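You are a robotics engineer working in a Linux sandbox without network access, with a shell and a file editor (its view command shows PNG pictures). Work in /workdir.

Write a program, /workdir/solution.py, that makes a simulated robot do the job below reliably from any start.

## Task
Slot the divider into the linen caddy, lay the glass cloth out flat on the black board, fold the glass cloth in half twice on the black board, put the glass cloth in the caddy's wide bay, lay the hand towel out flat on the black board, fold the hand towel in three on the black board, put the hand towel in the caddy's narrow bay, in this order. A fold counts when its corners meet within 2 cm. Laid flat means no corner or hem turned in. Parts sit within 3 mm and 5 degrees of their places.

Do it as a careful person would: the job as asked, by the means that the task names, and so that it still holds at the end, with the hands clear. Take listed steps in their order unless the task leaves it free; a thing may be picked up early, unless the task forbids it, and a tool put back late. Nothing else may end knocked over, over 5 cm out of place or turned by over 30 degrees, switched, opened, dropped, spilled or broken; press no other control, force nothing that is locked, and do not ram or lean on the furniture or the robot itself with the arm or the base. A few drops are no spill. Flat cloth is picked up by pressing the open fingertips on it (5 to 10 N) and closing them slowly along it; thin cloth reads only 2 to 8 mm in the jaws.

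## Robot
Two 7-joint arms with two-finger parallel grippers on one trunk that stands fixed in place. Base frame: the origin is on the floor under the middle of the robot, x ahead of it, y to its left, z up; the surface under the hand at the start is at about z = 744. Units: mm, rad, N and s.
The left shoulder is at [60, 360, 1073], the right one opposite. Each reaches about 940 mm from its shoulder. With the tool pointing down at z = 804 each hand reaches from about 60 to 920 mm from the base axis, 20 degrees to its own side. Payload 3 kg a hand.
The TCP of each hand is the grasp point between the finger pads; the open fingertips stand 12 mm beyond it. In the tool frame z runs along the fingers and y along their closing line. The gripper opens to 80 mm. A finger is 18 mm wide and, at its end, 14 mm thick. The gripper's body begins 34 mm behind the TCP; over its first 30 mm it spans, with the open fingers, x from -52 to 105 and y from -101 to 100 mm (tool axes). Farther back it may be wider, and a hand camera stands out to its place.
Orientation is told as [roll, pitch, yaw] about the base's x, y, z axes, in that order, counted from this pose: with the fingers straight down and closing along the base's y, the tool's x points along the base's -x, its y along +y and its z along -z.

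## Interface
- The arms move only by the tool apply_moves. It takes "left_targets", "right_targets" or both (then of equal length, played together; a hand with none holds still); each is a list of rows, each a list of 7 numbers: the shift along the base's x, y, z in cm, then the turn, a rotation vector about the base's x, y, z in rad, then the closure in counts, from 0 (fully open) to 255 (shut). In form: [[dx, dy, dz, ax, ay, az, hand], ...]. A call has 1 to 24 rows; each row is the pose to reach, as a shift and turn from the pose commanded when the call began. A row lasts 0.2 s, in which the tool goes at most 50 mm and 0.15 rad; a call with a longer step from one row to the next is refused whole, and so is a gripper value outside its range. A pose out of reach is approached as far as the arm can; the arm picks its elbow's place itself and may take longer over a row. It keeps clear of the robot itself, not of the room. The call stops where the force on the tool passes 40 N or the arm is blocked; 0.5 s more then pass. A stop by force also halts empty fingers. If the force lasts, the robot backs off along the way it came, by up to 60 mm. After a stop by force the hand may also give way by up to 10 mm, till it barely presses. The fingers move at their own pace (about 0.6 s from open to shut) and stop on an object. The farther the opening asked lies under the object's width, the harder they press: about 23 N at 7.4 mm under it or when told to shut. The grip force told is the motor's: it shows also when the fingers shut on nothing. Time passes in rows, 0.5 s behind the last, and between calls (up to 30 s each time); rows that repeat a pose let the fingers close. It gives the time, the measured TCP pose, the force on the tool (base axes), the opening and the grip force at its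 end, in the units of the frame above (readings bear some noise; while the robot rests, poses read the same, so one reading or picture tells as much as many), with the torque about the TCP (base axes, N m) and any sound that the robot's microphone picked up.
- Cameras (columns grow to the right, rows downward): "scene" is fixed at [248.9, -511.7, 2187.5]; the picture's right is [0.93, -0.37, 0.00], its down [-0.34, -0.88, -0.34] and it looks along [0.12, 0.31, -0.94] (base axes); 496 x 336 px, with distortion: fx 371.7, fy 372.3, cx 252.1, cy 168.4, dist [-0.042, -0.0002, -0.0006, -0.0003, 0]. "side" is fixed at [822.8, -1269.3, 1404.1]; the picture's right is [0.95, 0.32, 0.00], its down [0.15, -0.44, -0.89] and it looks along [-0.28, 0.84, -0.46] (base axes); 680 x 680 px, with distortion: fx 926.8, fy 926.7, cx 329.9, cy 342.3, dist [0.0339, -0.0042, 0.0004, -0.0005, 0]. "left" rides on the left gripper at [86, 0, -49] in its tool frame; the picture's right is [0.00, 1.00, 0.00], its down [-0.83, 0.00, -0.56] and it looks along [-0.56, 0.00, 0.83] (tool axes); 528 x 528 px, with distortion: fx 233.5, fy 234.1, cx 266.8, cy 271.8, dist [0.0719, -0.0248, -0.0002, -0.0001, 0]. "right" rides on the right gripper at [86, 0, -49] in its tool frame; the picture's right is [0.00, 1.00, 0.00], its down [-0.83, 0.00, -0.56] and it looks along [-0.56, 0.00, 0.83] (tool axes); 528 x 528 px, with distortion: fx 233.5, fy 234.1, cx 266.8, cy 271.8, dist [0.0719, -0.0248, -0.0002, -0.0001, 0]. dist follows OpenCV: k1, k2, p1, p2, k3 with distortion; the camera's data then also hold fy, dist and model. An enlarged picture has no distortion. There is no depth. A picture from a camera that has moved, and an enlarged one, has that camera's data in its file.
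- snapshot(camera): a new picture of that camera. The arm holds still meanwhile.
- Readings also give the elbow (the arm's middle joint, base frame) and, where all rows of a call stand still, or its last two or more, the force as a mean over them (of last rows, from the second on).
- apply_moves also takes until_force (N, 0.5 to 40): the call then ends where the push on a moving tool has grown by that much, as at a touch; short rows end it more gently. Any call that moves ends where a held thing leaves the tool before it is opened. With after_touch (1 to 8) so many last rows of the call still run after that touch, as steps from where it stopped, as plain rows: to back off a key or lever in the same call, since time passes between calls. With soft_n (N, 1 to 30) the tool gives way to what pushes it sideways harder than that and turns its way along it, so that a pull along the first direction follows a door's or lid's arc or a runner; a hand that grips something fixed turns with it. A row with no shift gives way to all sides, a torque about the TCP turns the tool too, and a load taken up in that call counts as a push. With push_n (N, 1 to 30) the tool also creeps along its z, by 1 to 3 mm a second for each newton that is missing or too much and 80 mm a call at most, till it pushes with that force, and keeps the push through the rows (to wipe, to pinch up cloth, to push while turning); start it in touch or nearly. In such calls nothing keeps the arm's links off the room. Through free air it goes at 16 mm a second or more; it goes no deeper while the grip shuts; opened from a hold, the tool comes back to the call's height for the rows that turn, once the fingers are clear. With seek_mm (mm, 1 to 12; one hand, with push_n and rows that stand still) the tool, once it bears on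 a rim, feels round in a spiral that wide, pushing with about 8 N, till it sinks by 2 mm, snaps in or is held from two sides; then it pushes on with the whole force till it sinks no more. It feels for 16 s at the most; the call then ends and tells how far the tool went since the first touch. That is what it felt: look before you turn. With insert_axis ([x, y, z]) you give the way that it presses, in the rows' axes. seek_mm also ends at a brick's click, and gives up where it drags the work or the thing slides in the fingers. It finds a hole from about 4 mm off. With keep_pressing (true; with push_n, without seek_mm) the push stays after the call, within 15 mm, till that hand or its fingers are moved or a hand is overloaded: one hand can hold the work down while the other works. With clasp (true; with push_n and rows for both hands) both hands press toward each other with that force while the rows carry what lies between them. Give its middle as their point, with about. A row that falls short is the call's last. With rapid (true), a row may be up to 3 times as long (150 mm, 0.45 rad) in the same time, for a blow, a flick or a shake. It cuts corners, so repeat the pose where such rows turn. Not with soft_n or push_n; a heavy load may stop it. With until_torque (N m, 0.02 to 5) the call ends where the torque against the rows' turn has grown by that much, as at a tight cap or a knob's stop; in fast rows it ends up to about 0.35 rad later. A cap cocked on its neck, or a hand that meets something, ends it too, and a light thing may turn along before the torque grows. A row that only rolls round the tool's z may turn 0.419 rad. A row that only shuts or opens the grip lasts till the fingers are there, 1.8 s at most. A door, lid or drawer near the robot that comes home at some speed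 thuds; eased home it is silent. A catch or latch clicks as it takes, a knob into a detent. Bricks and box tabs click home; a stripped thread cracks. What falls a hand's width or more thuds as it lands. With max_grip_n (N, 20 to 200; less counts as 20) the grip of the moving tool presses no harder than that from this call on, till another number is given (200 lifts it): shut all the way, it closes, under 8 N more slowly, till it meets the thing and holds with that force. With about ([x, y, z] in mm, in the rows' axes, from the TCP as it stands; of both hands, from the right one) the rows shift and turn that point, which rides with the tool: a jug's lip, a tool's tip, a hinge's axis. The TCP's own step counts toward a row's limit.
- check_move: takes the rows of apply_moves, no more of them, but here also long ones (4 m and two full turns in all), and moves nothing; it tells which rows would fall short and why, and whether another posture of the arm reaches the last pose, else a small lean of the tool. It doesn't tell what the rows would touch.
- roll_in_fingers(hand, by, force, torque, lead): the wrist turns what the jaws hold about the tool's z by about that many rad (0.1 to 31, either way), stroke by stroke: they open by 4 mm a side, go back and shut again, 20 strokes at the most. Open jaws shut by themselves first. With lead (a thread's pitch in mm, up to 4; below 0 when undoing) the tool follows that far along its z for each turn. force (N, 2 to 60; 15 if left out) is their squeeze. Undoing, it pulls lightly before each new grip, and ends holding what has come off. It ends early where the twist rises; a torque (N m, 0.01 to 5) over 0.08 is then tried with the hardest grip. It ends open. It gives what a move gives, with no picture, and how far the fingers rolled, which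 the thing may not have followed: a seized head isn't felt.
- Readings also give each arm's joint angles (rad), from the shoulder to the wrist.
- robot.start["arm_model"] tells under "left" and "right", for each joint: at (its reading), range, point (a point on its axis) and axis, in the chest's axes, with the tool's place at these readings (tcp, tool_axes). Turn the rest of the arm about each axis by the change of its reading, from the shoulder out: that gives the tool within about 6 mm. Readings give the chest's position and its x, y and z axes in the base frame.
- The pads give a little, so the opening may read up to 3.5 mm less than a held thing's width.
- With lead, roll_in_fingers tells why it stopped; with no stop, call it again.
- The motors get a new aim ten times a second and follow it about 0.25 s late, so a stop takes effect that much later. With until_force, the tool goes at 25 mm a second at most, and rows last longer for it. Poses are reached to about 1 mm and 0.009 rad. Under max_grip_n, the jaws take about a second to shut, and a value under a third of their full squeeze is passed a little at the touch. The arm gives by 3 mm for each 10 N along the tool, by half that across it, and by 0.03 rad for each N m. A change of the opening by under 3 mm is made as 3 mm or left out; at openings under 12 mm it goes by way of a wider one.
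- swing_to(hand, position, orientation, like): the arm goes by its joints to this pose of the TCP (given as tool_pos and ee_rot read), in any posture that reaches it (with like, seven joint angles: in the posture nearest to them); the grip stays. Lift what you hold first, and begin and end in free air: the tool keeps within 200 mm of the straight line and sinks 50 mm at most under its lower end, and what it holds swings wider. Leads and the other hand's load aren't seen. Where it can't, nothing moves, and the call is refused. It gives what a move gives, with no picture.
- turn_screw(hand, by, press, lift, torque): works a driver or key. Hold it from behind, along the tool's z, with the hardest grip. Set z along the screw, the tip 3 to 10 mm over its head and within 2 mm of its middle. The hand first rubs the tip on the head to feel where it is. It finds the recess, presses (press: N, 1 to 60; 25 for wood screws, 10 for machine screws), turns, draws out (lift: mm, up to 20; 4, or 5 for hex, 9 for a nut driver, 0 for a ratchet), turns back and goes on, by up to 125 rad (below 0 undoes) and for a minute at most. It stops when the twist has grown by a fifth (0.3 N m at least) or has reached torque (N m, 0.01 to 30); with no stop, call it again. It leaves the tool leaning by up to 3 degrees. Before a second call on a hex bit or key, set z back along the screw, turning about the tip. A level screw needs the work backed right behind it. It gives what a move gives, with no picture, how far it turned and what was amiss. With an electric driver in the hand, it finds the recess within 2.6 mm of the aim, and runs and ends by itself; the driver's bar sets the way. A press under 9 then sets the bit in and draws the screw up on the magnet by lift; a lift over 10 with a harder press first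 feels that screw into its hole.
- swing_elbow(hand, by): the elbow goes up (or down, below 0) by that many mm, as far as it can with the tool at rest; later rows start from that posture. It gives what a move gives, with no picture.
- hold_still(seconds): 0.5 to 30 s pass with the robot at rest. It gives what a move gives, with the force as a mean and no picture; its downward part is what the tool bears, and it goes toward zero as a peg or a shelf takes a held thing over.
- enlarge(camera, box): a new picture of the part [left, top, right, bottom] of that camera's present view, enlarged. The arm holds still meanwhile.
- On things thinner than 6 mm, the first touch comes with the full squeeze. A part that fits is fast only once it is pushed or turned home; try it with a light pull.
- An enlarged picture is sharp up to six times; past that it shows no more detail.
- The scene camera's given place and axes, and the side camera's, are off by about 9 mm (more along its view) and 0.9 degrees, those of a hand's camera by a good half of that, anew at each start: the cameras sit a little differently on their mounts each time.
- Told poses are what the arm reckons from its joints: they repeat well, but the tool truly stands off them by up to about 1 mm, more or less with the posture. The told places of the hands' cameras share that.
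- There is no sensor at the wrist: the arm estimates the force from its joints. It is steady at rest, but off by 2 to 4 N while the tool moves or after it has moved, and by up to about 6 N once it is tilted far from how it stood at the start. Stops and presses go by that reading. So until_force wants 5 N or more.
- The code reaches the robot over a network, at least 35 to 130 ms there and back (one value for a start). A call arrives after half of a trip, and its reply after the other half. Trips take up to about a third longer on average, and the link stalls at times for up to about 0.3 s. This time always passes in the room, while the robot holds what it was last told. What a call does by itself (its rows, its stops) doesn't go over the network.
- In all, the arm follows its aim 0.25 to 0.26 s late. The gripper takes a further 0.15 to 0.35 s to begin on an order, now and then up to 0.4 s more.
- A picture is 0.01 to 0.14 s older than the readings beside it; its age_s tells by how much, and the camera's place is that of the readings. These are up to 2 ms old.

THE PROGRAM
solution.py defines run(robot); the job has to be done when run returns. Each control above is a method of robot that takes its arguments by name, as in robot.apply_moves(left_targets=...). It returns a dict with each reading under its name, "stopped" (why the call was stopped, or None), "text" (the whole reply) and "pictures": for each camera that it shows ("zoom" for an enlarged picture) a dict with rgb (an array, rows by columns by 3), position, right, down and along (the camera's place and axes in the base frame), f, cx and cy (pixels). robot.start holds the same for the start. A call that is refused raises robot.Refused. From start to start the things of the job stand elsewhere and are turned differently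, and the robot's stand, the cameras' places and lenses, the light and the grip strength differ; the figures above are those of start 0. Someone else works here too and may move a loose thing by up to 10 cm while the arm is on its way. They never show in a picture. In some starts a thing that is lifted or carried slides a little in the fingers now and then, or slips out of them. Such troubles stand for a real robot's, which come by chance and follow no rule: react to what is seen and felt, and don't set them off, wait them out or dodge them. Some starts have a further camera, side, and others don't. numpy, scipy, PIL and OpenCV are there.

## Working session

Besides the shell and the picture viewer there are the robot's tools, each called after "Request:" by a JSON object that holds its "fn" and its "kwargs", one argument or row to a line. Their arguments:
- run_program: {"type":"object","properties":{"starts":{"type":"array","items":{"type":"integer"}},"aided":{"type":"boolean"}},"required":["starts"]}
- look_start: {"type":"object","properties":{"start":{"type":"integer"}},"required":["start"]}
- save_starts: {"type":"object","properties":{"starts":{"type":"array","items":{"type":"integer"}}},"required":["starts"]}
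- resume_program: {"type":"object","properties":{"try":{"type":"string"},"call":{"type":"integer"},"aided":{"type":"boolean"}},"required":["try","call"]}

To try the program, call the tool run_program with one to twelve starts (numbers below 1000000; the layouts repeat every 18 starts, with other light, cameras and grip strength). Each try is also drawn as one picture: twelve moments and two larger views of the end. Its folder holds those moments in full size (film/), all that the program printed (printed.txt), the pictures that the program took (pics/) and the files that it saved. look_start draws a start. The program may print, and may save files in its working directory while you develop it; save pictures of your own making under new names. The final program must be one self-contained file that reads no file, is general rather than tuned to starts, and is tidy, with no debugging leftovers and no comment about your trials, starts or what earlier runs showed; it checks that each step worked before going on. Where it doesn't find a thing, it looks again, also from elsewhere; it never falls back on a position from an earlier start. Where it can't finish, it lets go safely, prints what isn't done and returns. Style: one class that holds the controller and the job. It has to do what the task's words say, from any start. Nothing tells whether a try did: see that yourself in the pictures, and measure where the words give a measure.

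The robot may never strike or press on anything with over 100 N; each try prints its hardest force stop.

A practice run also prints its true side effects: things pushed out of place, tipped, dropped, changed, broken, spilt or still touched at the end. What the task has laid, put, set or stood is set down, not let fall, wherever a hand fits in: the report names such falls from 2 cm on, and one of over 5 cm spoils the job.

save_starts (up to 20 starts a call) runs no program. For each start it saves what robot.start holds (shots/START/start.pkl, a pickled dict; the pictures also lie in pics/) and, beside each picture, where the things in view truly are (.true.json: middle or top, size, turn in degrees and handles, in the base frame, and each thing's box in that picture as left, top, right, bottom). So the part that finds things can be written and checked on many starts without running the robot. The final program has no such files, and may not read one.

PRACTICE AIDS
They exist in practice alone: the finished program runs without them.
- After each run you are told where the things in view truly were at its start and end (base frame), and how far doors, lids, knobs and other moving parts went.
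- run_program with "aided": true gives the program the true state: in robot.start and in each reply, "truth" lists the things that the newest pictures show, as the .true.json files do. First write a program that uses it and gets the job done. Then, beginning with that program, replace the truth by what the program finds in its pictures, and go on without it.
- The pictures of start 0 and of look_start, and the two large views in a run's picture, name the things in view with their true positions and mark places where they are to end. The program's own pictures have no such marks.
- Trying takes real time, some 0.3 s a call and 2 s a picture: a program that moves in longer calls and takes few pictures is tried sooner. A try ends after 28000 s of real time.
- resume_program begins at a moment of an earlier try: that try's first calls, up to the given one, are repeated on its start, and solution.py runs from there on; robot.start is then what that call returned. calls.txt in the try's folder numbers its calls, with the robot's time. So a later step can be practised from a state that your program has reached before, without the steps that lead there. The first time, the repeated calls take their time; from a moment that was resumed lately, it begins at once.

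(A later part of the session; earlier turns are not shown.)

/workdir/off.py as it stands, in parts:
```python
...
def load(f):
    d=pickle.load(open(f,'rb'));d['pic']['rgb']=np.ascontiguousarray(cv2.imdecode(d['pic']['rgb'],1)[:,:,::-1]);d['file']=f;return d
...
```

```bash
cd /workdir; cat src/c_motion.py; cat lastp.sh pk.py tx.py l.sh v.sh mk.sh; ls runs | tail -14; ls exp
```

```text
class LinenJob:
    """The controller and the job."""

    def __init__(self, robot):
        self.robot = robot
        self.state = robot.start
        chest = np.array(robot.start["chest position"])
        self.shoulder = {h: chest + robot.start["arm_model"][h]["point"][0] for h in HANDS}
        self.opening = {h: 80.0 for h in HANDS}
        self.sunk = {h: 0.0 for h in HANDS}
        self.mount = {h: np.zeros(6) for h in HANDS}
        self.tint = {}
        self.held = []
        self.arm_room = ARM_GAP
        self.table = self.board = self.caddy = self.slot = self.heap = None

    # ------------------------------------------------------------------ arm geometry

    def tcp(self, hand):
        return np.array(self.state[hand + "_tool_pos"], float)

    def axes(self, hand):
        return Rotation.from_euler("xyz", self.state[hand + "_ee_rot"]).as_matrix() @ TOOL_DOWN

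    def width(self, hand):
        return float(self.state[hand + "_width"])

    def force(self, hand):
        return np.array(self.state[hand + "_force"], float)

    def push(self, hand):
        return -self.force(hand) @ self.axes(hand)[:, 2]

    def bearing(self, hand, at):
        return angle_of(np.asarray(at)[:2] - self.shoulder[hand][:2])

    def pose(self, hand):
        """The present pose, with the yaw counted within the wrist's range."""
        at, axes = self.tcp(hand), self.axes(hand)
        cross = np.cross(-UP, axes[:, 2])
        lean = unit(cross) * np.arctan2(np.linalg.norm(cross), -axes[2, 2])
        yaw = angle_of((turn(-lean) @ axes @ TOOL_DOWN)[:, 0])
        middle = self.bearing(hand, at) + SIDE[hand] * np.mean(YAW_RANGE)
        return Pose(at, middle + wrap(yaw - middle), self.opening[hand], lean)

    def yaws(self, hand, at, yaw, period=np.pi):
        """Those of the equivalent yaws that the wrist can take at a place."""
        bearing = self.bearing(hand, at)
        options = bearing + wrap(yaw - bearing, period) + period * np.arange(-2, 3)
        return [y for y in options if YAW_RANGE[0] <= SIDE[hand] * (y - bearing) <= YAW_RANGE[1]]

    def needed_lean(self, hand, at):
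        """The least outward lean of the fingers with which a place is reached; None if there is none."""
        offset = np.asarray(at) - self.shoulder[hand]
        tilt = np.linspace(-0.7, 1.3, 401)
        out = np.hypot(*offset[:2]) - HAND_LENGTH * np.sin(tilt) - WRIST_OFFSET * np.cos(tilt)
        up = offset[2] + HAND_LENGTH * np.cos(tilt) - WRIST_OFFSET * np.sin(tilt)
        span = np.hypot(out, up)
        fits = tilt[(span <= WRIST_FAR) & (span >= WRIST_NEAR) & (out >= WRIST_OUT)]
        return float(fits[np.argmin(np.abs(fits))]) if len(fits) else None

    def lean_for(self, hand, at):
        tilt = self.needed_lean(hand, at)
        if tilt is None:
            raise Trouble("a place is out of the %s hand's reach" % hand)
        return lean_toward(heading(self.bearing(hand, at)) * tilt)

    def wrist(self, hand, at, along):
        """Where the wrist is, from the shoulder, with the TCP at a place and the fingers along a direction."""
        offset = at - HAND_LENGTH * along - self.shoulder[hand]
        return offset - WRIST_OFFSET * unit(offset - (offset @ along) * along)

    def reaches(self, hand, pose):
        wrist = self.wrist(hand, pose.at, tool_axes(pose.yaw, pose.lean)[:, 2])
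        twist = SIDE[hand] * (pose.yaw - self.bearing(hand, pose.at))
        return (WRIST_NEAR <= np.linalg.norm(wrist) <= WRIST_FAR and np.hypot(*wrist[:2]) >= WRIST_OUT
                and YAW_RANGE[0] <= twist <= YAW_RANGE[1])

    def clears(self, pose):
        """Whether gripper and camera keep off the table and the caddy in a pose."""
        under = pose.at + UNDERSIDE @ tool_axes(pose.yaw, pose.lean).T
        return bool(np.all(under[:, 2] > np.where(self.caddy.outside(under) < 6, RIM_Z + 1.5, BOARD_Z + 9)))

    def fitted(self, hand, point, yaw, lean, axis):
        """The pose with the fingertips at a point that leans about an axis no further than it must; or None."""
        for tilt in np.outer(np.arange(33) * 0.04, (1, -1)).ravel()[1:]:
            leaning = lean + tilt * axis
            pose = Pose(point - FINGERTIP * tool_axes(yaw, leaning)[:, 2], yaw, None, leaning)
            if self.reaches(hand, pose) and self.clears(pose):
                return pose
        return None

    def stance(self, points, yaws, dips=None, lean=0.0):
        """Poses that bring the fingertips of one hand or both to points; None if there are none.

        Hands that come close lean apart. With dips, a hand leans by these along its closing line and by no more.
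        """
        best = None
        for splay in np.arange(5) * 0.08:
            poses = {}
            for hand, point in points.items():
                wish = lean + lean_toward(splay * unit(points.get(OTHER[hand], point) - point))
                axis = lean_toward(heading(yaws[hand] if dips else self.bearing(hand, point)))
                poses[hand] = self.fitted(hand, point, yaws[hand], (wish @ axis) * axis + dips[hand] if dips else wish, axis)
                if poses[hand] is None:
                    return best
            spare = np.inf if len(poses) == 1 else self.arm_gap(poses) - self.arm_room
            if spare > max(30 - 100 * splay, 0):
                return poses
            best = best or (poses if spare > 0 else None)
        return best

    def arm_spheres(self, hand, pose):
        """Spheres (x, y, z, radius) that cover forearm, wrist, gripper and camera in a pose."""
        lean = self.lean_for(hand, pose.at) if pose.lean is None else pose.lean
        axes, shoulder = tool_axes(pose.yaw, lean), self.shoulder[hand]
        wrist = self.wrist(hand, pose.at, axes[:, 2])
        span, ahead = np.linalg.norm(wrist), unit(wrist)
        foot = (UPPER_ARM ** 2 - FOREARM ** 2 + span ** 2) / (2 * span)
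        elbow = foot * ahead + np.sqrt(max(UPPER_ARM ** 2 - foot ** 2, 0)) * unit(UP - ahead[2] * ahead)
        plate = at_height(unit(normal_of(ahead)), 0.0)
        links = [[*(shoulder + wrist + t * (elbow - wrist) + aside * plate), radius]
                 for t, aside, radius in ((0, 0, 58), (0, 80, 50), (0.17, 75, 48), (0.35, 55, 48), (0.45, 0, 60),
                                          (0.63, 0, 65), (0.8, 0, 80), (1, 0, 100))]
        return np.vstack([links, np.c_[pose.at + HAND_SPHERES[:, :3] @ axes.T, HAND_SPHERES[:, 3]]])

    def arm_gap(self, poses):
        """The clearance between the two arms in these poses."""
        a, b = (self.arm_spheres(hand, poses[hand]) for hand in HANDS)
        return float((np.linalg.norm(a[:, None, :3] - b[None, :, :3], axis=2) - a[:, None, 3] - b[None, :, 3]).min())

    # ------------------------------------------------------------------ moving

    def apply(self, rows, **options):
        """Play rows of (TCP, tool axes, opening) for one hand or both."""
        for hand, poses in rows.items():
            axes = self.axes(hand)
            origin = self.tcp(hand) + self.sunk[hand] * axes[:, 2]
            options[hand + "_targets"] = [
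                [*((at - origin) / 10).tolist(), *turn_between(axes, aim).tolist(), int(round(255 * (1 - gap / 80)))]
                for at, aim, gap in poses]
        self.state = self.robot.apply_moves(**options)
        for hand, poses in rows.items():
            self.opening[hand] = poses[-1][2]
            self.sunk[hand] = GIVE * max(self.push(hand), 0) * ("push_n" in options and not self.state["stopped"])
        return self.state["stopped"]

    def leg(self, hand, start, end, count):
        """Rows that lead from one pose to the next."""
        rest = start.lean - self.lean_for(hand, start.at) if end.lean is None else None
        rows = []
        for t in np.arange(count + 1) / count:
            at = start.at + t * (end.at - start.at)
            if end.lean is None:
                lean = self.lean_for(hand, at) + (1 - t) * rest
            else:
                lean = start.lean + t * (end.lean - start.lean)
            rows.append((at, tool_axes(start.yaw + t * (end.yaw - start.yaw), lean), end.opening))
        return rows, end._replace(lean=lean)

    def move(self, stages, pace=44.0, **options):
        """Lead hands through stages of {hand: pose}, at so many mm a row. Returns why it stopped, if it did."""
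        rapid = pace > 46
        turn_pace = 0.36 if rapid else 0.135
        now = {hand: self.pose(hand) for hand in stages[0]}
        rows = {hand: [] for hand in now}
        for stage in stages:
            goals = {hand: Pose(now[hand].at if goal.at is None else np.asarray(goal.at, float),
                                now[hand].yaw if goal.yaw is None else goal.yaw,
                                now[hand].opening if goal.opening is None else goal.opening, goal.lean)
                     for hand, goal in stage.items()}
            count = max(1, *(int(np.ceil(np.linalg.norm(goals[h].at - now[h].at) / pace)) for h in now))
            while True:
                legs = {hand: self.leg(hand, now[hand], goals[hand], count) for hand in now}
                widest = max(np.linalg.norm(turn_between(a[1], b[1]))
                             for part, _ in legs.values() for a, b in zip(part, part[1:]))
                if widest <= turn_pace:
                    break
                count = max(count + 1, int(count * widest / turn_pace))
            for hand, (part, now[hand]) in legs.items():
                rows[hand] += part[1:]
        if rapid:
            options["rapid"] = True
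        return self.play(rows, **options)

    def play(self, rows, **options):
        """Play any number of rows; two hands whose arms meet lean apart and go on. Returns why it stopped, if it did."""
        splays = 3 * (len(rows) > 1)
        while all(rows.values()):
            stopped = self.apply({hand: rows[hand][:24] for hand in rows}, **options)
            misses = np.max([[np.linalg.norm(self.tcp(hand) - at) for at, _, _ in rows[hand][:24]] for hand in rows], axis=0)
            reached = 24 if misses[-1] < 12 else np.argmin(misses)
            rows = {hand: rows[hand][reached:] for hand in rows}
            if splays and (stopped or reached < 24) and "other arm" in self.state["text"]:
                splays -= 1
                self.log("SPLAY", reached)
                for hand in rows:
                    tilt = turn(lean_toward(0.1 * unit((self.tcp(OTHER[hand]) - self.tcp(hand))[:2])))
                    here = self.tcp(hand), self.axes(hand), self.opening[hand]
                    rows[hand] = [(at, tilt @ axes, gap) for at, axes, gap in [here] + rows[hand]]
            elif stopped or not reached:
                return stopped or "fell short"
        return None

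    def go(self, stages, pace=44.0):
        """A move that has to arrive."""
        stopped = self.move(stages, pace)
        if stopped:
            raise Trouble("a move ended early: %s" % stopped)

    def in_place(self, hand, openings, lean=np.zeros(3)):
        """Rows in which a hand stays where it is, but for leaning further and working its fingers."""
        return [(self.tcp(hand) + self.sunk[hand] * self.axes(hand)[:, 2], turn(lean) @ self.axes(hand), gap) for gap in openings]

    def grip(self, hands, openings, **options):
        return self.apply({hand: self.in_place(hand, openings) for hand in hands}, **options)

    def rest_pose(self, hand):
        at = at_height(self.shoulder[hand][:2] + 400 * heading(0.75 * SIDE[hand]), 1080)
        return Pose(at, 0.0, 80.0, np.zeros(3))

    def camera_pose(self, hand, eye, yaw, tilt):
        """The pose that puts a hand's camera at a place, the fingers tilted back under it by an angle."""
        lean = lean_toward(-heading(yaw) * tilt)
        return Pose(eye - tool_axes(yaw, lean) @ CAMERA_MOUNT, yaw, 80.0, lean)

    def route_gap(self, stages):
        """The least clearance between the arms on the way through pairs of poses."""
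        return min(self.arm_gap({h: Pose(*(p + t * (q - p) for p, q in zip(a[h], b[h]))) for h in HANDS})
                   for a, b in zip(stages, stages[1:]) for t in np.linspace(0, 1, 10))

    def travel(self, goals):
        """Take empty hands to poses by way of free air; a hand without one is parked. Returns why it stopped, if it did."""
        def shifted(poses, apart):
            across = at_height(unit((poses["left"].at - poses["right"].at)[:2]), 0.0)
            moved = {}
            for hand, pose in poses.items():
                pose = pose._replace(at=at_height(pose.at, max(pose.at[2], TRAVEL_Z)))
                aside = pose._replace(at=pose.at + SIDE[hand] * apart * across)
                moved[hand] = aside if self.reaches(hand, aside) else pose
            return moved

        def parked(hand, pose):
            rest = self.rest_pose(hand)
            return rest._replace(yaw=self.bearing(hand, rest.at) + pose.yaw - self.bearing(hand, pose.at))

        goals = {hand: goals.get(hand) or self.rest_pose(hand) for hand in HANDS}
        now = {hand: self.pose(hand) for hand in HANDS}
        first, last, out, back = shifted(now, 0), shifted(goals, 0), shifted(now, 90), shifted(goals, 90)
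        detours = [[], [back], [out], [out, back]] + [[{**first, h: back[h]}, back] for h in HANDS]
        detours.append([out] + [{h: parked(h, poses[h]) for h in HANDS} for poses in (now, goals)] + [back])
        wanted = min(50, self.arm_gap(first) - 3, self.arm_gap(last) - 3)
        detour = next((d for d in detours if self.route_gap([first, *d, last]) > wanted), detours[-1])
        stages = [first] * int(min(p.at[2] for p in now.values()) < TRAVEL_Z - 30) + detour + [last]
        stages += [goals] * int(min(p.at[2] for p in goals.values()) < TRAVEL_Z)
        return self.move(stages, 100.0)

    def untwist(self):
        """Bring back up an elbow that has swung aside, as the clearance between the arms counts on that."""
        for hand in HANDS:
            pose, angles = self.pose(hand), self.state[hand + "_joint angles"]
            ahead = unit(self.wrist(hand, pose.at, self.axes(hand)[:, 2])[:2])
            elbow = self.state[hand + "_elbow"] - self.shoulder[hand]
            if abs(elbow[:2] @ normal_of(ahead)) > 110 or abs(angles[2]) > 1.0:
                base = -SIDE[hand] * angle_of(ahead)
                like = [base, np.arctan2(elbow[:2] @ ahead, elbow[2]) - 0.255, 0.0, angles[3], 0.0, angles[5],
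                        base + SIDE[hand] * pose.yaw]
                self.log("untwist", hand, elbow[:2] @ normal_of(ahead), angles)
                try:
                    self.state = self.robot.swing_to(hand=hand, position=pose.at.tolist(), like=[float(a) for a in like],
                                                     orientation=list(self.state[hand + "_ee_rot"]))
                except self.robot.Refused:
                    continue
                self.log("untwisted", self.state[hand + "_joint angles"])
#!/bin/bash
# lastp.sh COLS SIZE [from] : all pictures of the newest run
r=$(ls -d runs/* | tail -1); n=$(ls $r/p*.pkl | xargs -n1 basename | sed 's/p0*//;s/.pkl//' | awk -v f=${3:-0} -v t=${4:-9999} '$1>=f&&$1<=t' | paste -sd,)
python3 pk.py $1 $2 $(basename $r):$n
from off import *
import os
if os.path.exists("view/a.png"): os.remove("view/a.png")
# pk.py cols size run:n,n,n run:n ...
ims=[];lab=[];S=int(sys.argv[2])
for a in sys.argv[3:]:
    r,ns=a.split(':')
    for n in ns.split(','):
        fs=[f for f in sorted(glob.glob(glob.glob('runs/'+r+('' if 'start' in r else '_*'))[0]+'/p*.pkl')) if int(f[-8:-4])<=int(n)]
        im=load(fs[-1])['pic']['rgb'];im=(255*(im/255.)**.75).astype(np.uint8)
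        ims.append(cv2.resize(im,None,fx=S/max(im.shape),fy=S/max(im.shape),interpolation=cv2.INTER_AREA));lab.append(r.replace('_start','/')+':'+n)
save('view/a.png',montage(ims,int(sys.argv[1]),1,lab))
# tx.py run lo hi : compact call list
import sys,re,glob
t=open(glob.glob('runs/'+sys.argv[1]+('' if 'start' in sys.argv[1] else '_*'))[0]+'/texts.txt').read()
for c in re.split(r'^# ',t,flags=re.M)[1:]:
    n=int(c.split()[0])
    if not int(sys.argv[2])<=n<=int(sys.argv[3]) or 'apply' not in c[:30]:continue
    g=lambda k:(re.search(k+r': (.*)',c) or [0,'?'])[1]
    hd=c.split('\n')[0];o=re.findall(r"'(push_n|until_force|rapid|max_grip_n)': ([\w.]{1,4})",hd)
    print(n,g('time_s'),o or '',*['%s n%s g%s %s F%s w%s f%s'%(h[0],*re.search(h+r"_targets': \((\d+), .*?(\d+)\.0\]",hd).groups(),g(h+'_tool_pos'),g(h+'_force'),g(h+'_width'),g(h+'_finger_force')) for h in('left','right') if h+'_targets' in hd],'STOP' if 'stopped' in c else '')
#!/bin/bash
cat runs/$1/log.txt | sed -E 's/np.float64//g; s/array//g; s/([0-9]\.[0-9]{2})[0-9]+/\1/g; s/[()]//g; s/ +/ /g; s/, /,/g' | tr -d "'" | grep -vE "${2:-first fold}" | cut -c1-${3:-220}
#!/bin/bash
sed -i "s/^VAR=.*/VAR=$2/" exp/$1.py; ./mk.sh $1
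#!/bin/bash
# mk.sh exp  -> dev build ; mk.sh -> final
cd /workdir
if [ -n "$1" ]; then cat src/[a-y]*_*.py src/dev.py exp/ctx.py exp/$1.py > solution.py; else cat src/[a-z]*_*.py > solution.py; fi
python3 -m py_compile solution.py; date
089_start27
090_start19
091_start54
091_start55
091_start57
091_start58
091_start59
091_start60
091_start62
091_start64
091_start65
091_start68
091_start69
091_start70
ctx.py
ctx19.txt
ctx27.txt
e10.py
e11.py
e12.py
e13.py
e14.py
e15.py
e16.py
e17.py
e18.py
e19.py
e20.py
e21.py
e22.py
e23.py
e24.py
e25.py
e26.py
e27.py
e28.py
e3.py
e30.py
e31.py
e32.py
e4.py
e5.py
e6.py
e7.py
e8.py
e9.py
```

```bash
cd /workdir; cat src/d_look.py; python3 - <<'E'
import pickle,glob
f=sorted(glob.glob('runs/091_start69/d*measured.pkl'))
d=pickle.load(open(f[1],'rb'));print(d['truth'])
E
```

```text
    # ------------------------------------------------------------------ looking

    def picture(self, camera):
        """A new view, its colours scaled so that the board is neutral and the table's green reads 100."""
        view = View(self.robot.snapshot(camera=camera)["pictures"][camera], self.mount.get(camera), self.tint.get(camera, 1.0))
        if self.tint:
            rgb = view.rgb
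            top = is_green(cv2.blur(rgb, (5, 5))) & prism_mask(view, self.table, TABLE_Z, TABLE_Z)
            if top.sum() > 200:
                view.gain = view.gain * 100 / np.percentile(rgb[top][:, 1], 60)
        return view

    def enlarged(self, camera, view, points, z, margin):
        """A closer view of the part of a view that holds these points."""
        pixels = np.vstack([view.pixels(points + margin * heading(a), z) for a in np.arange(8) * np.pi / 4])
        box = np.concatenate([np.clip(pixels.min(axis=0), 0, view.size), np.clip(pixels.max(axis=0), 0, view.size)])
        reply = self.robot.enlarge(camera=camera, box=[int(v) for v in box])
        return View(reply["pictures"]["zoom"], self.mount.get(camera), view.gain)

    def view_pose(self, hand, target, height, twists=(0.0, 0.5, -0.5)):
        """A pose from which a hand's camera looks down on a place, and how far it has to stand off."""
        bearing = self.bearing(hand, target)
        for back in (0, -40, 40, -80, 80, -120, 120, -160, 160, 200, 240, 280, 320, 360, 400, 450, 500, 600):
            for tilt in (0.35, 0.2, 0.05):
                for yaw in bearing - SIDE[hand] * np.array(twists):
                    eye = target - heading(yaw) * height * np.tan(0.37 - tilt) - heading(bearing) * back
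                    aside = back * np.cos(yaw - bearing) / height
                    pose = self.camera_pose(hand, at_height(eye, BOARD_Z + height), yaw, tilt - 0.8 * np.arctan(aside))
                    if self.reaches(hand, pose):
                        return pose, float(np.linalg.norm(eye - target))
        raise Trouble("no view of a place from the %s hand" % hand)

    def look(self, hand, target, height, twists=(0.0, 0.5, -0.5)):
        self.travel({hand: self.view_pose(hand, target, height, twists)[0]})
        return self.picture(hand)

    def overview(self):
        self.travel({})
        return self.picture("scene")

    def find_workplace(self):
        """Find table, board and caddy, and true up the hand cameras on the board's edges."""
        scene = self.overview()
        self.table, rough, self.caddy = survey(scene)
        for hand, place in (("right", (550, -350)), ("right", (550, -650)), ("left", (550, 100))):
            if rough is None or self.caddy is None:
                table, board, caddy = survey(self.look(hand, np.array(place), 560))
                self.table, rough, self.caddy = self.table or table, rough or board, self.caddy or caddy
        if rough is None or self.caddy is None:
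            raise Trouble("the board or the caddy isn't seen")
        shots = [(hand, self.robot.start["pictures"][hand]) for hand in HANDS]
        for hand, offset, height, twist in (("left", (0, 0), 430, 0.0), ("left", (-170, 170), 230, 1.2),
                                            ("left", (60, 190), 260, -1.0), ("right", (0, 0), 430, 0.0),
                                            ("right", (-170, 130), 220, 1.4), ("right", (170, -170), 220, 2.4),
                                            ("right", (170, -170), 220, -1.2)):
            shots.append((hand, self.look(hand, rough.world(offset), height, (twist,)).picture))
        self.tint = {hand: tint_of([View(p, self.mount[hand]) for h, p in shots if h == hand], rough) for hand in HANDS}
        self.tint["scene"] = tint_of([scene], rough)
        self.board, self.mount, misfit = calibrate(shots, rough, self.mount, self.tint)
        self.log("calibrated", self.board, misfit, self.tint)
        if misfit > 1:
            raise Trouble("the board's edges aren't seen clearly")
        shift = self.board.corners()[2] - rough.corners()[2]
        self.table = self.table._replace(middle=self.table.middle + shift, yaw=self.board.yaw)
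        self.caddy = self.squared(self.caddy._replace(middle=self.caddy.middle + shift))

    @staticmethod
    def squared(caddy):
        """A rough footprint of the caddy with its true size, the first side along the slot."""
        return caddy.facing(caddy.yaw + np.pi / 2 * np.argmin(caddy.size))._replace(size=CADDY_SIZE)

    def level(self, xy, margin=0.0):
        """The height of what lies under the highest of some points."""
        return BOARD_Z if np.min(self.board.outside(xy)) < margin else TABLE_Z

    def hand_for(self, xy):
        return min(HANDS, key=lambda hand: np.linalg.norm(xy - self.shoulder[hand][:2]))

    def above(self, hand, frame, z, yaw=None):
        """The pose over a thing's middle with the jaws across its first side, as near to a yaw as can be."""
        yaw = self.bearing(hand, frame.middle) - 0.5 * SIDE[hand] if yaw is None else yaw
        at = at_height(frame.middle, z)
        return Pose(at, min(self.yaws(hand, at, frame.yaw), key=lambda y: abs(y - yaw)), 80.0, self.lean_for(hand, at))

    def look_along(self, hand, frame):
        """A view from over a thing's first axis that shows both its ends."""
        pose = self.above(hand, frame, RIM_Z + 270)
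        at = pose.at - at_height(50 * heading(pose.yaw), 0.0)
        self.travel({hand: pose._replace(at=at, lean=self.lean_for(hand, at))})
        return self.picture(hand)

    def find_caddy(self):
        """Measure the caddy from straight above; returns the view."""
        for attempt in range(5):
            view = self.look_along(self.hand_for(self.caddy.middle), self.caddy)
            caddy, support = fit_box(view, self.caddy, (110.0, 40.0, 10.0, 4.0), CADDY_LOOKS)
            self.log("caddy", caddy, support.tolist())
            moved = np.linalg.norm(caddy.middle - self.caddy.middle)
            if support.max(axis=1).min() >= 10:
                self.caddy = caddy
                if moved < 25 and (support.min() >= 6 or attempt > 1):
                    return view
            else:
                self.caddy = self.squared(survey(self.overview())[2] or self.caddy)
        raise Trouble("the caddy isn't seen clearly")

    def find_cloth(self, cloth, near=None, height=470.0, layers=1):
        """The cloth's outline, seen from above by a hand; it is sought near a place first, then everywhere."""
        places = [near, None] + [self.table.world((x, y)) for y in (450, 0, -450) for x in (-120, 120)]
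        for place in places[near is None:]:
            if place is None:
                rough = Outline.find(self.overview(), cloth, self.table, self.caddy)
                if rough is None:
                    continue
                place = rough.middle
            for rise in (0.0, 50.0, 90.0):
                hand = min(HANDS, key=lambda h: self.view_pose(h, place, height + rise)[1]
                           + 0.05 * np.linalg.norm(place - self.shoulder[h][:2]))
                view = self.look(hand, place, height + rise)
                outline = Outline.find(view, cloth, self.table, self.caddy, layers)
                other = Outline.find(view, HAND_TOWEL, self.table, self.caddy) if cloth is GLASS_CLOTH else None
                if other and (other.whole or self.heap is None):
                    self.heap = Frame.around(other.points)
                if outline is None:
                    break
                place = Frame.around(outline.points).middle
                if outline.whole:
                    close = self.enlarged(hand, view, outline.points, BOARD_Z, 25.0)
                    self.untwist()
                    return Outline.find(close, cloth, self.table, self.caddy, layers) or outline
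        raise Trouble("the %s isn't seen" % cloth.name)
{'name': 'glass cloth', 'centre': [592.0, -222.0, 746.0], 'corners': [[404.0, -193.0, 745.0], [641.0, -397.0, 745.0], [784.0, -243.0, 745.0], [542.0, -39.0, 760.0]], 'top_z': 760.0, 'own_corners': [[409.0, -202.0, 755.0], [637.0, -396.0, 757.0], [641.0, -397.0, 745.0], [404.0, -193.0, 745.0]], 'lies_open': 0.51}
```

```bash
cd /workdir; for s in 54 58 69 57; do echo == $s; ls runs/091_start$s/pics | grep -c side; ./l.sh 091_start$s 'first fold|option|look|flat|felt|lifted|caddy|untwist|laid' 210 | awk '/measured/{f=1} f' | head -22; done
```

```text
== 54
2
[25 38|79] STOPPED stopped in row 3 right hand: the held thing left the tool; the commanded pose is now the measured one
[29 43|90] divider Framemiddle=[ 648.1,-405.4],yaw=1.69,size=[259.7,9.9]
[29 43|91] stands Framemiddle=[ 648.2,-394.1],yaw=1.69,size=[288.,12.] [[3,2],[18,19]]
[33 51|102] gripped 11.8 30.1 [ 1.5 -1.3 1.4]
[40 64|135] lowered [ 429.5 -381.4 785.4] [-0.3 -0.5 6.3]
[45 70|147] divider Framemiddle=[ 427.2,-380.3],yaw=3.13,size=[285.3,12.8]
[48 77|158] pressed 0.0 [-1.7 -0.5 6.1] [22.8 23.9]
[55 84|173] DBG pair {} [[475,414,741],[467,313,750],[530,410,741],[394,489,741]] 0.13
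[59 95|242] pinched [left,False,8.50,4.8,30.4,0.5]
[67 110|347] DBG pair {} [[448,156,745],[535,51,745],[526,293,764],[431,486,757]] 0.38
[73 125|412] pinched [left,False,1.70,4.0,30.0,0.7,right,False,2.00,2.8,10.7,7.8]
[75 131|451] DBG taut {} [[430,-292,836],[534,-391,1045],[395,-189,1038],[227,-81,1070]] 0.31
[85 146|522] DBG pair {} [[597,-137,745],[835,-95,746],[661,84,761],[522,244,770]] 0.45
[92 165|580] pinched [left,False,1.0,4.8,7.5,1.5,right,True,2.80,8.4,29.9,8.1]
[94 169|619] DBG taut {} [[386,-167,1052],[356,-114,774],[204,197,917],[230,193,1077]] 0.13
[105 187|680] DBG pair {} [[680,-25,765],[428,-61,745],[445,349,741],[612,291,770]] 0.68
[111 197|707] pinched [left,True,1.90,2.0,30.2,7.6]
[119 212|775] DBG pair {} [[618,24,751],[456,129,756],[435,462,764],[439,272,741]] 0.48
[125 225|807] pinched [left,False,1.29,3.4,30.3,1.1,right,True,1.30,1.9,30.1,7.6]
[127 231|835] DBG taut {} [[558,-384,1067],[421,-286,822],[204,-47,1064],[318,-131,836]] 0.19
[135 242|886] DBG pair {} [[847,-90,756],[551,-164,745],[506,255,757],[471,15,745]] 0.5
[142 262|929] pinched [left,False,1.40,3.0,30.4,2.2,right,True,2.68,2.2,29.8,8.5]
== 58
2
[96 174|642] STOPPED stopped in row 7 right hand: the force on the tool passed its limit at 40 N the readings are from after the stop; the commanded pose is now the measured one
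[100 181|682] pinched [left,True,5.70,3.9,23.2,13.2,right,False,0.60,2.9,21.4,1.1]
[102 186|716] DBG taut {} [[208,-130,1054],[344,-265,813],[580,-486,1060],[442,-351,853]] 0.22
[112 199|776] DBG pair {} [[461,134,751],[424,-170,745],[844,-219,744],[550,-237,745]] 0.54
[118 215|832] pinched [left,False,2.30,2.7,23.3,1.7,right,False,1.90,2.9,22.6,9.7]
[120 221|864] DBG taut {} [[247,-115,1194],[273,-391,1192],[282,-391,782],[274,-100,811]] 0.11
[130 236|924] DBG pair {} [[717,-61,780],[744,-352,757],[356,-377,748],[360,-62,745]] 0.88
[132 241|931] PRESS FELL SHORT 34.0 time_s: 241.3
left_tool_pos: [367.0,-73.4,801.8]
left_ee_rot: [0.06,0.00,-1.58]
left_force: [-1.2,0.3,1.2]
left_ft_torque: [-0.17,-0.21,-0.06]
left_width: 35.5
left_finger_force: 0.0
left_j
[138 249|945] DBG pair {} [[717,-61,780],[744,-352,757],[356,-377,748],[360,-62,745]] 0.88
[144 260|978] pinched [left,np.True_,1.80,2.6,23.0,8.2,right,np.True_,1.70,2.5,23.3,9.0]
[146 267|1009] STOPPED stopped in row 20 right hand: the force on the tool passed its limit at 43 N the readings are from after the stop; the commanded pose is now the measured one
[146 267|1009] DBG taut {} [[918,-17,779],[920,-319,777],[879,-341,1170],[853,-34,1168]] 0.16
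[154 279|1051] DBG pair {} [[728,-40,746],[748,-346,762],[345,-399,747],[305,-90,745]] 0.99
[159 289|1075] pinched [left,True,2.31,8.5,23.0,7.4,right,True,1.90,2.0,23.4,7.4]
[161 295|1102] DBG taut {} [[254,-105,1177],[286,-405,1187],[302,-410,751],[289,-99,761]] 0.08
== 69
2
[175 304|1210] DBG measured {layers: 2,size: [216. ,304.4],errors: [ 3. ,8.6,-3. ,19.5],blunt: 8.78,strays: 7.24} [[441,-54,755],[448,-351,757],[450,-355,745],[444,-44,745]] 0.51
[175 304|1211] second fold 1.76
[179 320|1251] slid [ 609.3 -232.5 746.4] [-1.8 -0.2 7.9]
[185 324|1266] DBG measured {layers: 2,size: [216. ,304.4],errors: [ 2.2,10.2,-4.5,16.2],blunt: 7.98,strays: 5.61} [[409,-202,755],[637,-396,757],[641,-397,745],[404,-193,745]] 0.51
[185 324|1267] second fold 0.75
[188 328|1275] DBG pair {shown: 1.0,count: 1014} [[409,-202,755],[637,-396,757],[641,-397,745],[404,-193,745]] 0.51
[193 337|1310] pinched [left,True,3.03,12.8,24.5,7.5,right,True,3.24,2.6,23.7,5.9]
[196 339|1324] DBG behind {hand: left,shade: [0.32,0.39,0.41,0.43],w: 11.8,f: 23.6} [[433,-225,805],[641,-378,757],[645,-380,745],[440,-216,789]] 0.44
[204 347|1359] DBG measured {layers: 2,size: [216. ,304.4],errors: [-2.9,8.2,-3.9,4.7],blunt: 2.0,strays: 4.48} [[398,-191,760],[640,-376,757],[644,-378,745],[406,-185,745]] 0.51
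[204 347|1359] second fold 0.87
[207 351|1368] DBG pair {shown: 1.0,count: 1063} [[398,-191,760],[640,-376,757],[644,-378,745],[406,-185,745]] 0.51
[212 360|1408] pinched [left,True,2.74,2.6,24.0,6.5,right,True,3.54,2.6,23.9,6.9]
[215 362|1428] DBG behind {hand: left,shade: [0.27,0.34,0.35,0.4],w: 2.6,f: 24.6} [[426,-223,806],[623,-372,757],[627,-375,745],[433,-211,791]] 0.43
[216 362|1430] DBG behind {hand: right,shade: [-0.25,-0.19,-0.16,-0.1],w: 2.6,f: 23.6} [[426,-223,806],[623,-372,757],[627,-375,745],[433,-212,790]] 0.43
[217 366|1451] DBG taut {} [[438,-232,1061],[442,-194,756],[418,-183,749],[445,-221,1045]] 0.08
[220 369|1481] DBG fold top {seen: [[-14.0,26.0],[-4.0,28.0]]} [[574,-343,884],[549,-250,753],[485,-229,749],[581,-332,868]] 0.28
[223 372|1504] DBG fold top {seen: [[1.0,2.0],[0.0,-0.5]]} [[503,-249,783],[550,-250,750],[486,-230,753],[510,-238,767]] 0.25
[224 373|1512] DBG fold down {way: [-0.8,0.6],w: [2.6,2.6]} [[495,-242,768],[552,-247,748],[490,-219,753],[502,-231,752]] 0.25
[235 389|1557] DBG measured {layers: 4,size: [155.4,213.1],errors: [ 4.8,9.5,0.9,-8.6],blunt: 7.23,strays: 6.14} [[486,-230,752],[564,-253,750],[494,-235,745],[503,-229,746]] 0.26
[237 391|1560] DBG pair {shown: 1.0,count: 742} [[486,-230,752],[564,-253,750],[494,-235,745],[503,-229,746]] 0.26
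[242 404|1619] pinched [right,True,3.50,7.0,9.1,8.3]
[243 405|1626] DBG peeled {w: 6.4} [[512,-211,840],[569,-252,792],[535,-249,788],[523,-248,798]] 0.22
== 57
2
[255 477|1720] DBG measured {layers: 2,size: [216.8,311. ],errors: [-0.5,0.5,-4.2,13.4],blunt: 6.53,strays: 7.06} [[393,-96,751],[408,-395,758],[406,-399,745],[401,-86,745]] 0.5
[255 477|1720] second fold 1.42
[259 495|1761] slid [ 557.6 -292.9 746.2] [ 0. -0.5 4.4]
[263 498|1771] DBG measured {layers: 2,size: [216.8,311. ],errors: [-1.2,-1.4,-2.8,13.5],blunt: 6.41,strays: 7.55} [[400,-165,752],[499,-447,759],[497,-451,745],[406,-153,745]] 0.5
[263 498|1772] second fold 0.81
[266 502|1780] DBG pair {shown: 1.0,count: 1012} [[400,-165,752],[499,-447,759],[497,-451,745],[406,-153,745]] 0.5
[270 509|1805] pinched [left,True,3.34,2.1,41.9,6.8,right,True,6.65,1.6,42.0,7.1]
[273 511|1817] DBG behind {hand: left,shade: [-0.08,-0.0,0.03,0.07],w: 2.1,f: 42.1} [[413,-200,790],[495,-439,759],[491,-443,745],[421,-140,745]] 0.47
[274 511|1819] DBG behind {hand: right,shade: [-0.02,0.55,0.6,0.68],w: 1.6,f: 41.7} [[413,-200,790],[495,-439,759],[491,-443,745],[421,-140,745]] 0.47
[282 520|1846] DBG measured {layers: 2,size: [216.8,311. ],errors: [-5.5,1.1,-0.6,7.6],blunt: 2.11,strays: 3.87} [[400,-149,760],[497,-436,759],[493,-440,745],[408,-139,745]] 0.5
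[282 520|1846] second fold 0.92
[285 524|1856] DBG pair {shown: 1.0,count: 1015} [[400,-149,760],[497,-436,759],[493,-440,745],[408,-139,745]] 0.5
[289 530|1877] pinched [left,True,2.83,2.5,42.2,7.5,right,True,3.15,1.8,41.8,6.9]
[292 532|1890] DBG behind {hand: left,shade: [0.01,0.06,0.09,0.12],w: 2.3,f: 41.9} [[412,-184,803],[500,-419,759],[496,-423,745],[423,-124,745]] 0.46
[293 532|1891] DBG behind {hand: right,shade: [-0.78,0.47,0.57,0.65],w: 1.8,f: 42.0} [[412,-184,803],[500,-419,759],[496,-423,745],[423,-124,745]] 0.46
[301 541|1915] DBG measured {layers: 2,size: [216.8,311. ],errors: [-6. ,-2.2,-1. ,0.5],blunt: 3.59,strays: 7.15} [[395,-132,751],[507,-416,760],[502,-420,745],[406,-124,745]] 0.5
[301 541|1915] second fold None
[305 560|1946] slid [ 561.1 -290.1 746.1] [0. 5.8 7.9]
[309 563|1953] DBG measured {layers: 2,size: [216.8,311. ],errors: [-3.5,-1.7,-2. ,3.9],blunt: 3.4,strays: 5.67} [[400,-156,752],[511,-442,759],[507,-446,745],[411,-148,745]] 0.51
[309 563|1953] second fold 0.87
[312 567|1959] DBG pair {shown: 1.0,count: 1027} [[400,-156,752],[511,-442,759],[507,-446,745],[411,-148,745]] 0.51
[316 574|1977] pinched [left,True,2.64,2.8,41.9,7.7,right,True,2.54,1.6,42.2,9.1]
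```

```bash
cd /workdir; cat sub.py; cat > ctx.py <<'E'
# ctx.py run:call ... : calibration of earlier runs as a literal for resumed experiments, keyed by start's chest+board
import sys,glob,pickle,numpy as np
def L(v):
    if isinstance(v,dict):return {k:L(x) for k,x in v.items()}
    if isinstance(v,tuple):return tuple(L(x) for x in v)
    return np.asarray(v).tolist() if v is not None else None
out=[]
for a in sys.argv[1:]:
    r,n=a.split(':')
    fs=[f for f in sorted(glob.glob('runs/%s/p*.pkl'%r)) if int(f[-8:-4])<=int(n)]
    d=pickle.load(open(fs[-1],'rb'));out.append(L(d['extra']));print(r,np.round(d['extra']['board'][0]),d['state']['chest position'])
open('exp/ctx.py','w').write('\nCTXS=%r\n'%out)
E
python3 ctx.py 091_start54:206 091_start58:198 091_start69:185 091_start57:263 091_start59:213 091_start60:160 091_start70:242 091_start62:124;  for s in 54 58 59 60 70; do echo == $s; ./l.sh 091_start$s 'zzz' 210 | grep -E "measured.*layers: 2|slid|fold down" | head -7; done
```

```text
def sub(f,a,b,n=1):
    s=open(f).read();assert a in s,(f,a);open(f,'w').write(s.replace(a,b) if n==0 else s.replace(a,b,n))
def rep(f,name,new):
    """replace a def (method or function) by name"""
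    import re
    s=open(f).read();m=re.search(r'^( *)def %s\(.*?(?=^\1(?:def |@|# ---|class )|^(?:def|class|#) |\Z)'%name,s,re.S|re.M);assert m,(f,name)
    tail=re.search(r'\n*\Z',m.group(0)).group(0)
    open(f,'w').write(s[:m.start()]+(new.strip('\n')+tail if new.strip() else '')+s[m.end():])
091_start54 [524.  28.] [0.1, -0.1, 1072.9]
091_start58 [ 525. -222.] [-0.1, -0.2, 1072.9]
091_start69 [ 626. -221.] [-0.2, -0.0, 1073.0]
091_start57 [ 625. -273.] [0.0, -0.0, 1073.0]
091_start59 [575. -23.] [-0.0, 0.0, 1073.1]
091_start60 [624.  27.] [0.3, -0.2, 1072.9]
091_start70 [ 525. -271.] [0.1, -0.1, 1073.1]
091_start62 [ 576. -322.] [0.1, -0.2, 1072.9]
== 54
[190 339|1193] DBG fold down {way: [ 1.,-0.],w: [1.8,2.2]} [[693,-141,759],[717,155,763],[741,163,749],[716,-142,758]] 0.5
[198 352|1240] DBG measured {layers: 2,size: [214.2,307.2],errors: [-8. ,1.4,2.8,19.2],blunt: 2.85,strays: 3.54} [[715,-141,763],[727,158,761],[742,163,747],[718,-144,754]] 0.51
[202 366|1277] slid [502. 42.4 746.5] [ 0.5 -0.5 8.3]
[206 369|1288] DBG measured {layers: 2,size: [214.2,307.2],errors: [-7. ,4. ,3.2,19.9],blunt: 3.26,strays: 3.77} [[696,-7,763],[478,199,761],[484,214,747],[700,-8,754]] 0.5
[229 401|1441] DBG fold down {way: [-0.7,0.7],w: [2.5,1.9]} [[542,207,745],[529,188,777],[540,199,755],[500,208,747]] 0.24
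== 58
[189 338|1295] DBG fold down {way: [1. ,0.1],w: [2.3,2.0]} [[642,-46,762],[702,-340,765],[722,-343,750],[663,-35,755]] 0.51
[198 349|1335] DBG measured {layers: 2,size: [216. ,313.8],errors: [ 0.6,-0. ,-1.4,5.5],blunt: 1.29,strays: 1.96} [[648,-36,757],[716,-330,759],[723,-336,752],[650,-33,752]] 0.51
[218 385|1522] DBG fold down {way: [-0.2,1. ],w: [2.2,2.1]} [[648,-85,770],[646,-99,744],[650,-61,745],[654,-84,762]] 0.26
== 59
[197 335|1217] DBG fold down {way: [1. ,0.1],w: [0.7,1.9]} [[778,115,745],[777,-193,745],[753,-195,750],[751,114,757]] 0.5
[205 344|1250] DBG measured {layers: 2,size: [215.3,314.3],errors: [-0.9,-4.2,1.5,13.2],blunt: 4.79,strays: 6.18} [[777,117,745],[777,-193,745],[769,-191,758],[747,116,751]] 0.5
[209 360|1295] slid [518.8 -2.9 746.9] [ 1.5 -0.2 7.2]
[213 365|1307] DBG measured {layers: 2,size: [215.3,314.3],errors: [-0.5,-6.6,1.6,12. ],blunt: 3.7,strays: 4.09} [[501,169,745],[727,-39,745],[720,-39,757],[487,140,752]] 0.51
[233 391|1458] DBG fold down {way: [-0.7,0.7],w: [2.6,2.2]} [[530,151,754],[507,175,745],[540,75,745],[497,-87,749]] 0.26
== 60
[144 251|903] DBG fold down {way: [ 1.,-0.],w: [1.8,1.8]} [[724,148,761],[717,-144,764],[738,-160,746],[747,157,745]] 0.5
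[152 260|932] DBG measured {layers: 2,size: [216.2,306.3],errors: [ 1.4,11.1,2.3,12.4],blunt: 2.04,strays: 2.99} [[743,149,753],[726,-154,756],[740,-160,747],[748,156,745]] 0.5
[156 273|963] slid [570.2 41.7 745.9] [2.9 0.8 4.4]
[160 276|971] DBG measured {layers: 2,size: [216.2,306.3],errors: [ 0. ,11. ,-0.2,10.5],blunt: 1.69,strays: 3.11} [[547,206,753],[763,-9,755],[776,-3,747],[545,214,745]] 0.52
[178 299|1049] DBG measured {layers: 2,size: [216.2,306.3],errors: [ 2.2,12. ,-4.6,4.1],blunt: 2.5,strays: 2.89} [[536,212,755],[743,-10,755],[755,-5,747],[528,217,751]] 0.51
[196 321|1120] DBG measured {layers: 2,size: [216.2,306.3],errors: [ 2.2,8. ,-5.5,8.1],blunt: 1.71,strays: 3.98} [[527,224,754],[731,-4,755],[744,2,747],[521,222,749]] 0.51
[200 332|1149] slid [565.3 44.5 746. ] [-1.6 1.5 8.5]
== 70
[223 408|1453] DBG fold down {way: [1. ,0.2],w: [1.8,1.8]} [[657,-389,762],[614,-97,748],[632,-80,749],[689,-385,745]] 0.49
[232 420|1491] DBG measured {layers: 2,size: [217.2,313.7],errors: [ 2.2,-5.8,-1.1,9.7],blunt: 2.88,strays: 8.35} [[695,-380,759],[626,-95,747],[634,-80,745],[690,-386,745]] 0.5
[236 439|1540] slid [ 499.5 -241.9 746. ] [0.1 1.7 7.8]
[242 446|1556] DBG measured {layers: 2,size: [217.2,313.7],errors: [-0.6,-2.3,-2.3,5.6],blunt: 1.95,strays: 3.91} [[707,-243,755],[447,-101,747],[441,-86,745],[708,-253,745]] 0.51
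[263 474|1661] DBG measured {layers: 2,size: [217.2,313.7],errors: [ 0.8,-6.6,-13. ,4.6],blunt: 4.26,strays: 25.22} [[694,-220,752],[438,-94,745],[421,-87,745],[698,-237,745]] 0.51
[282 500|1756] DBG measured {layers: 2,size: [217.2,313.7],errors: [ 1.4,-7.2,-20.2,3.7],blunt: 3.86,strays: 37.48} [[682,-219,752],[434,-88,745],[411,-82,749],[684,-237,745]] 0.5
```

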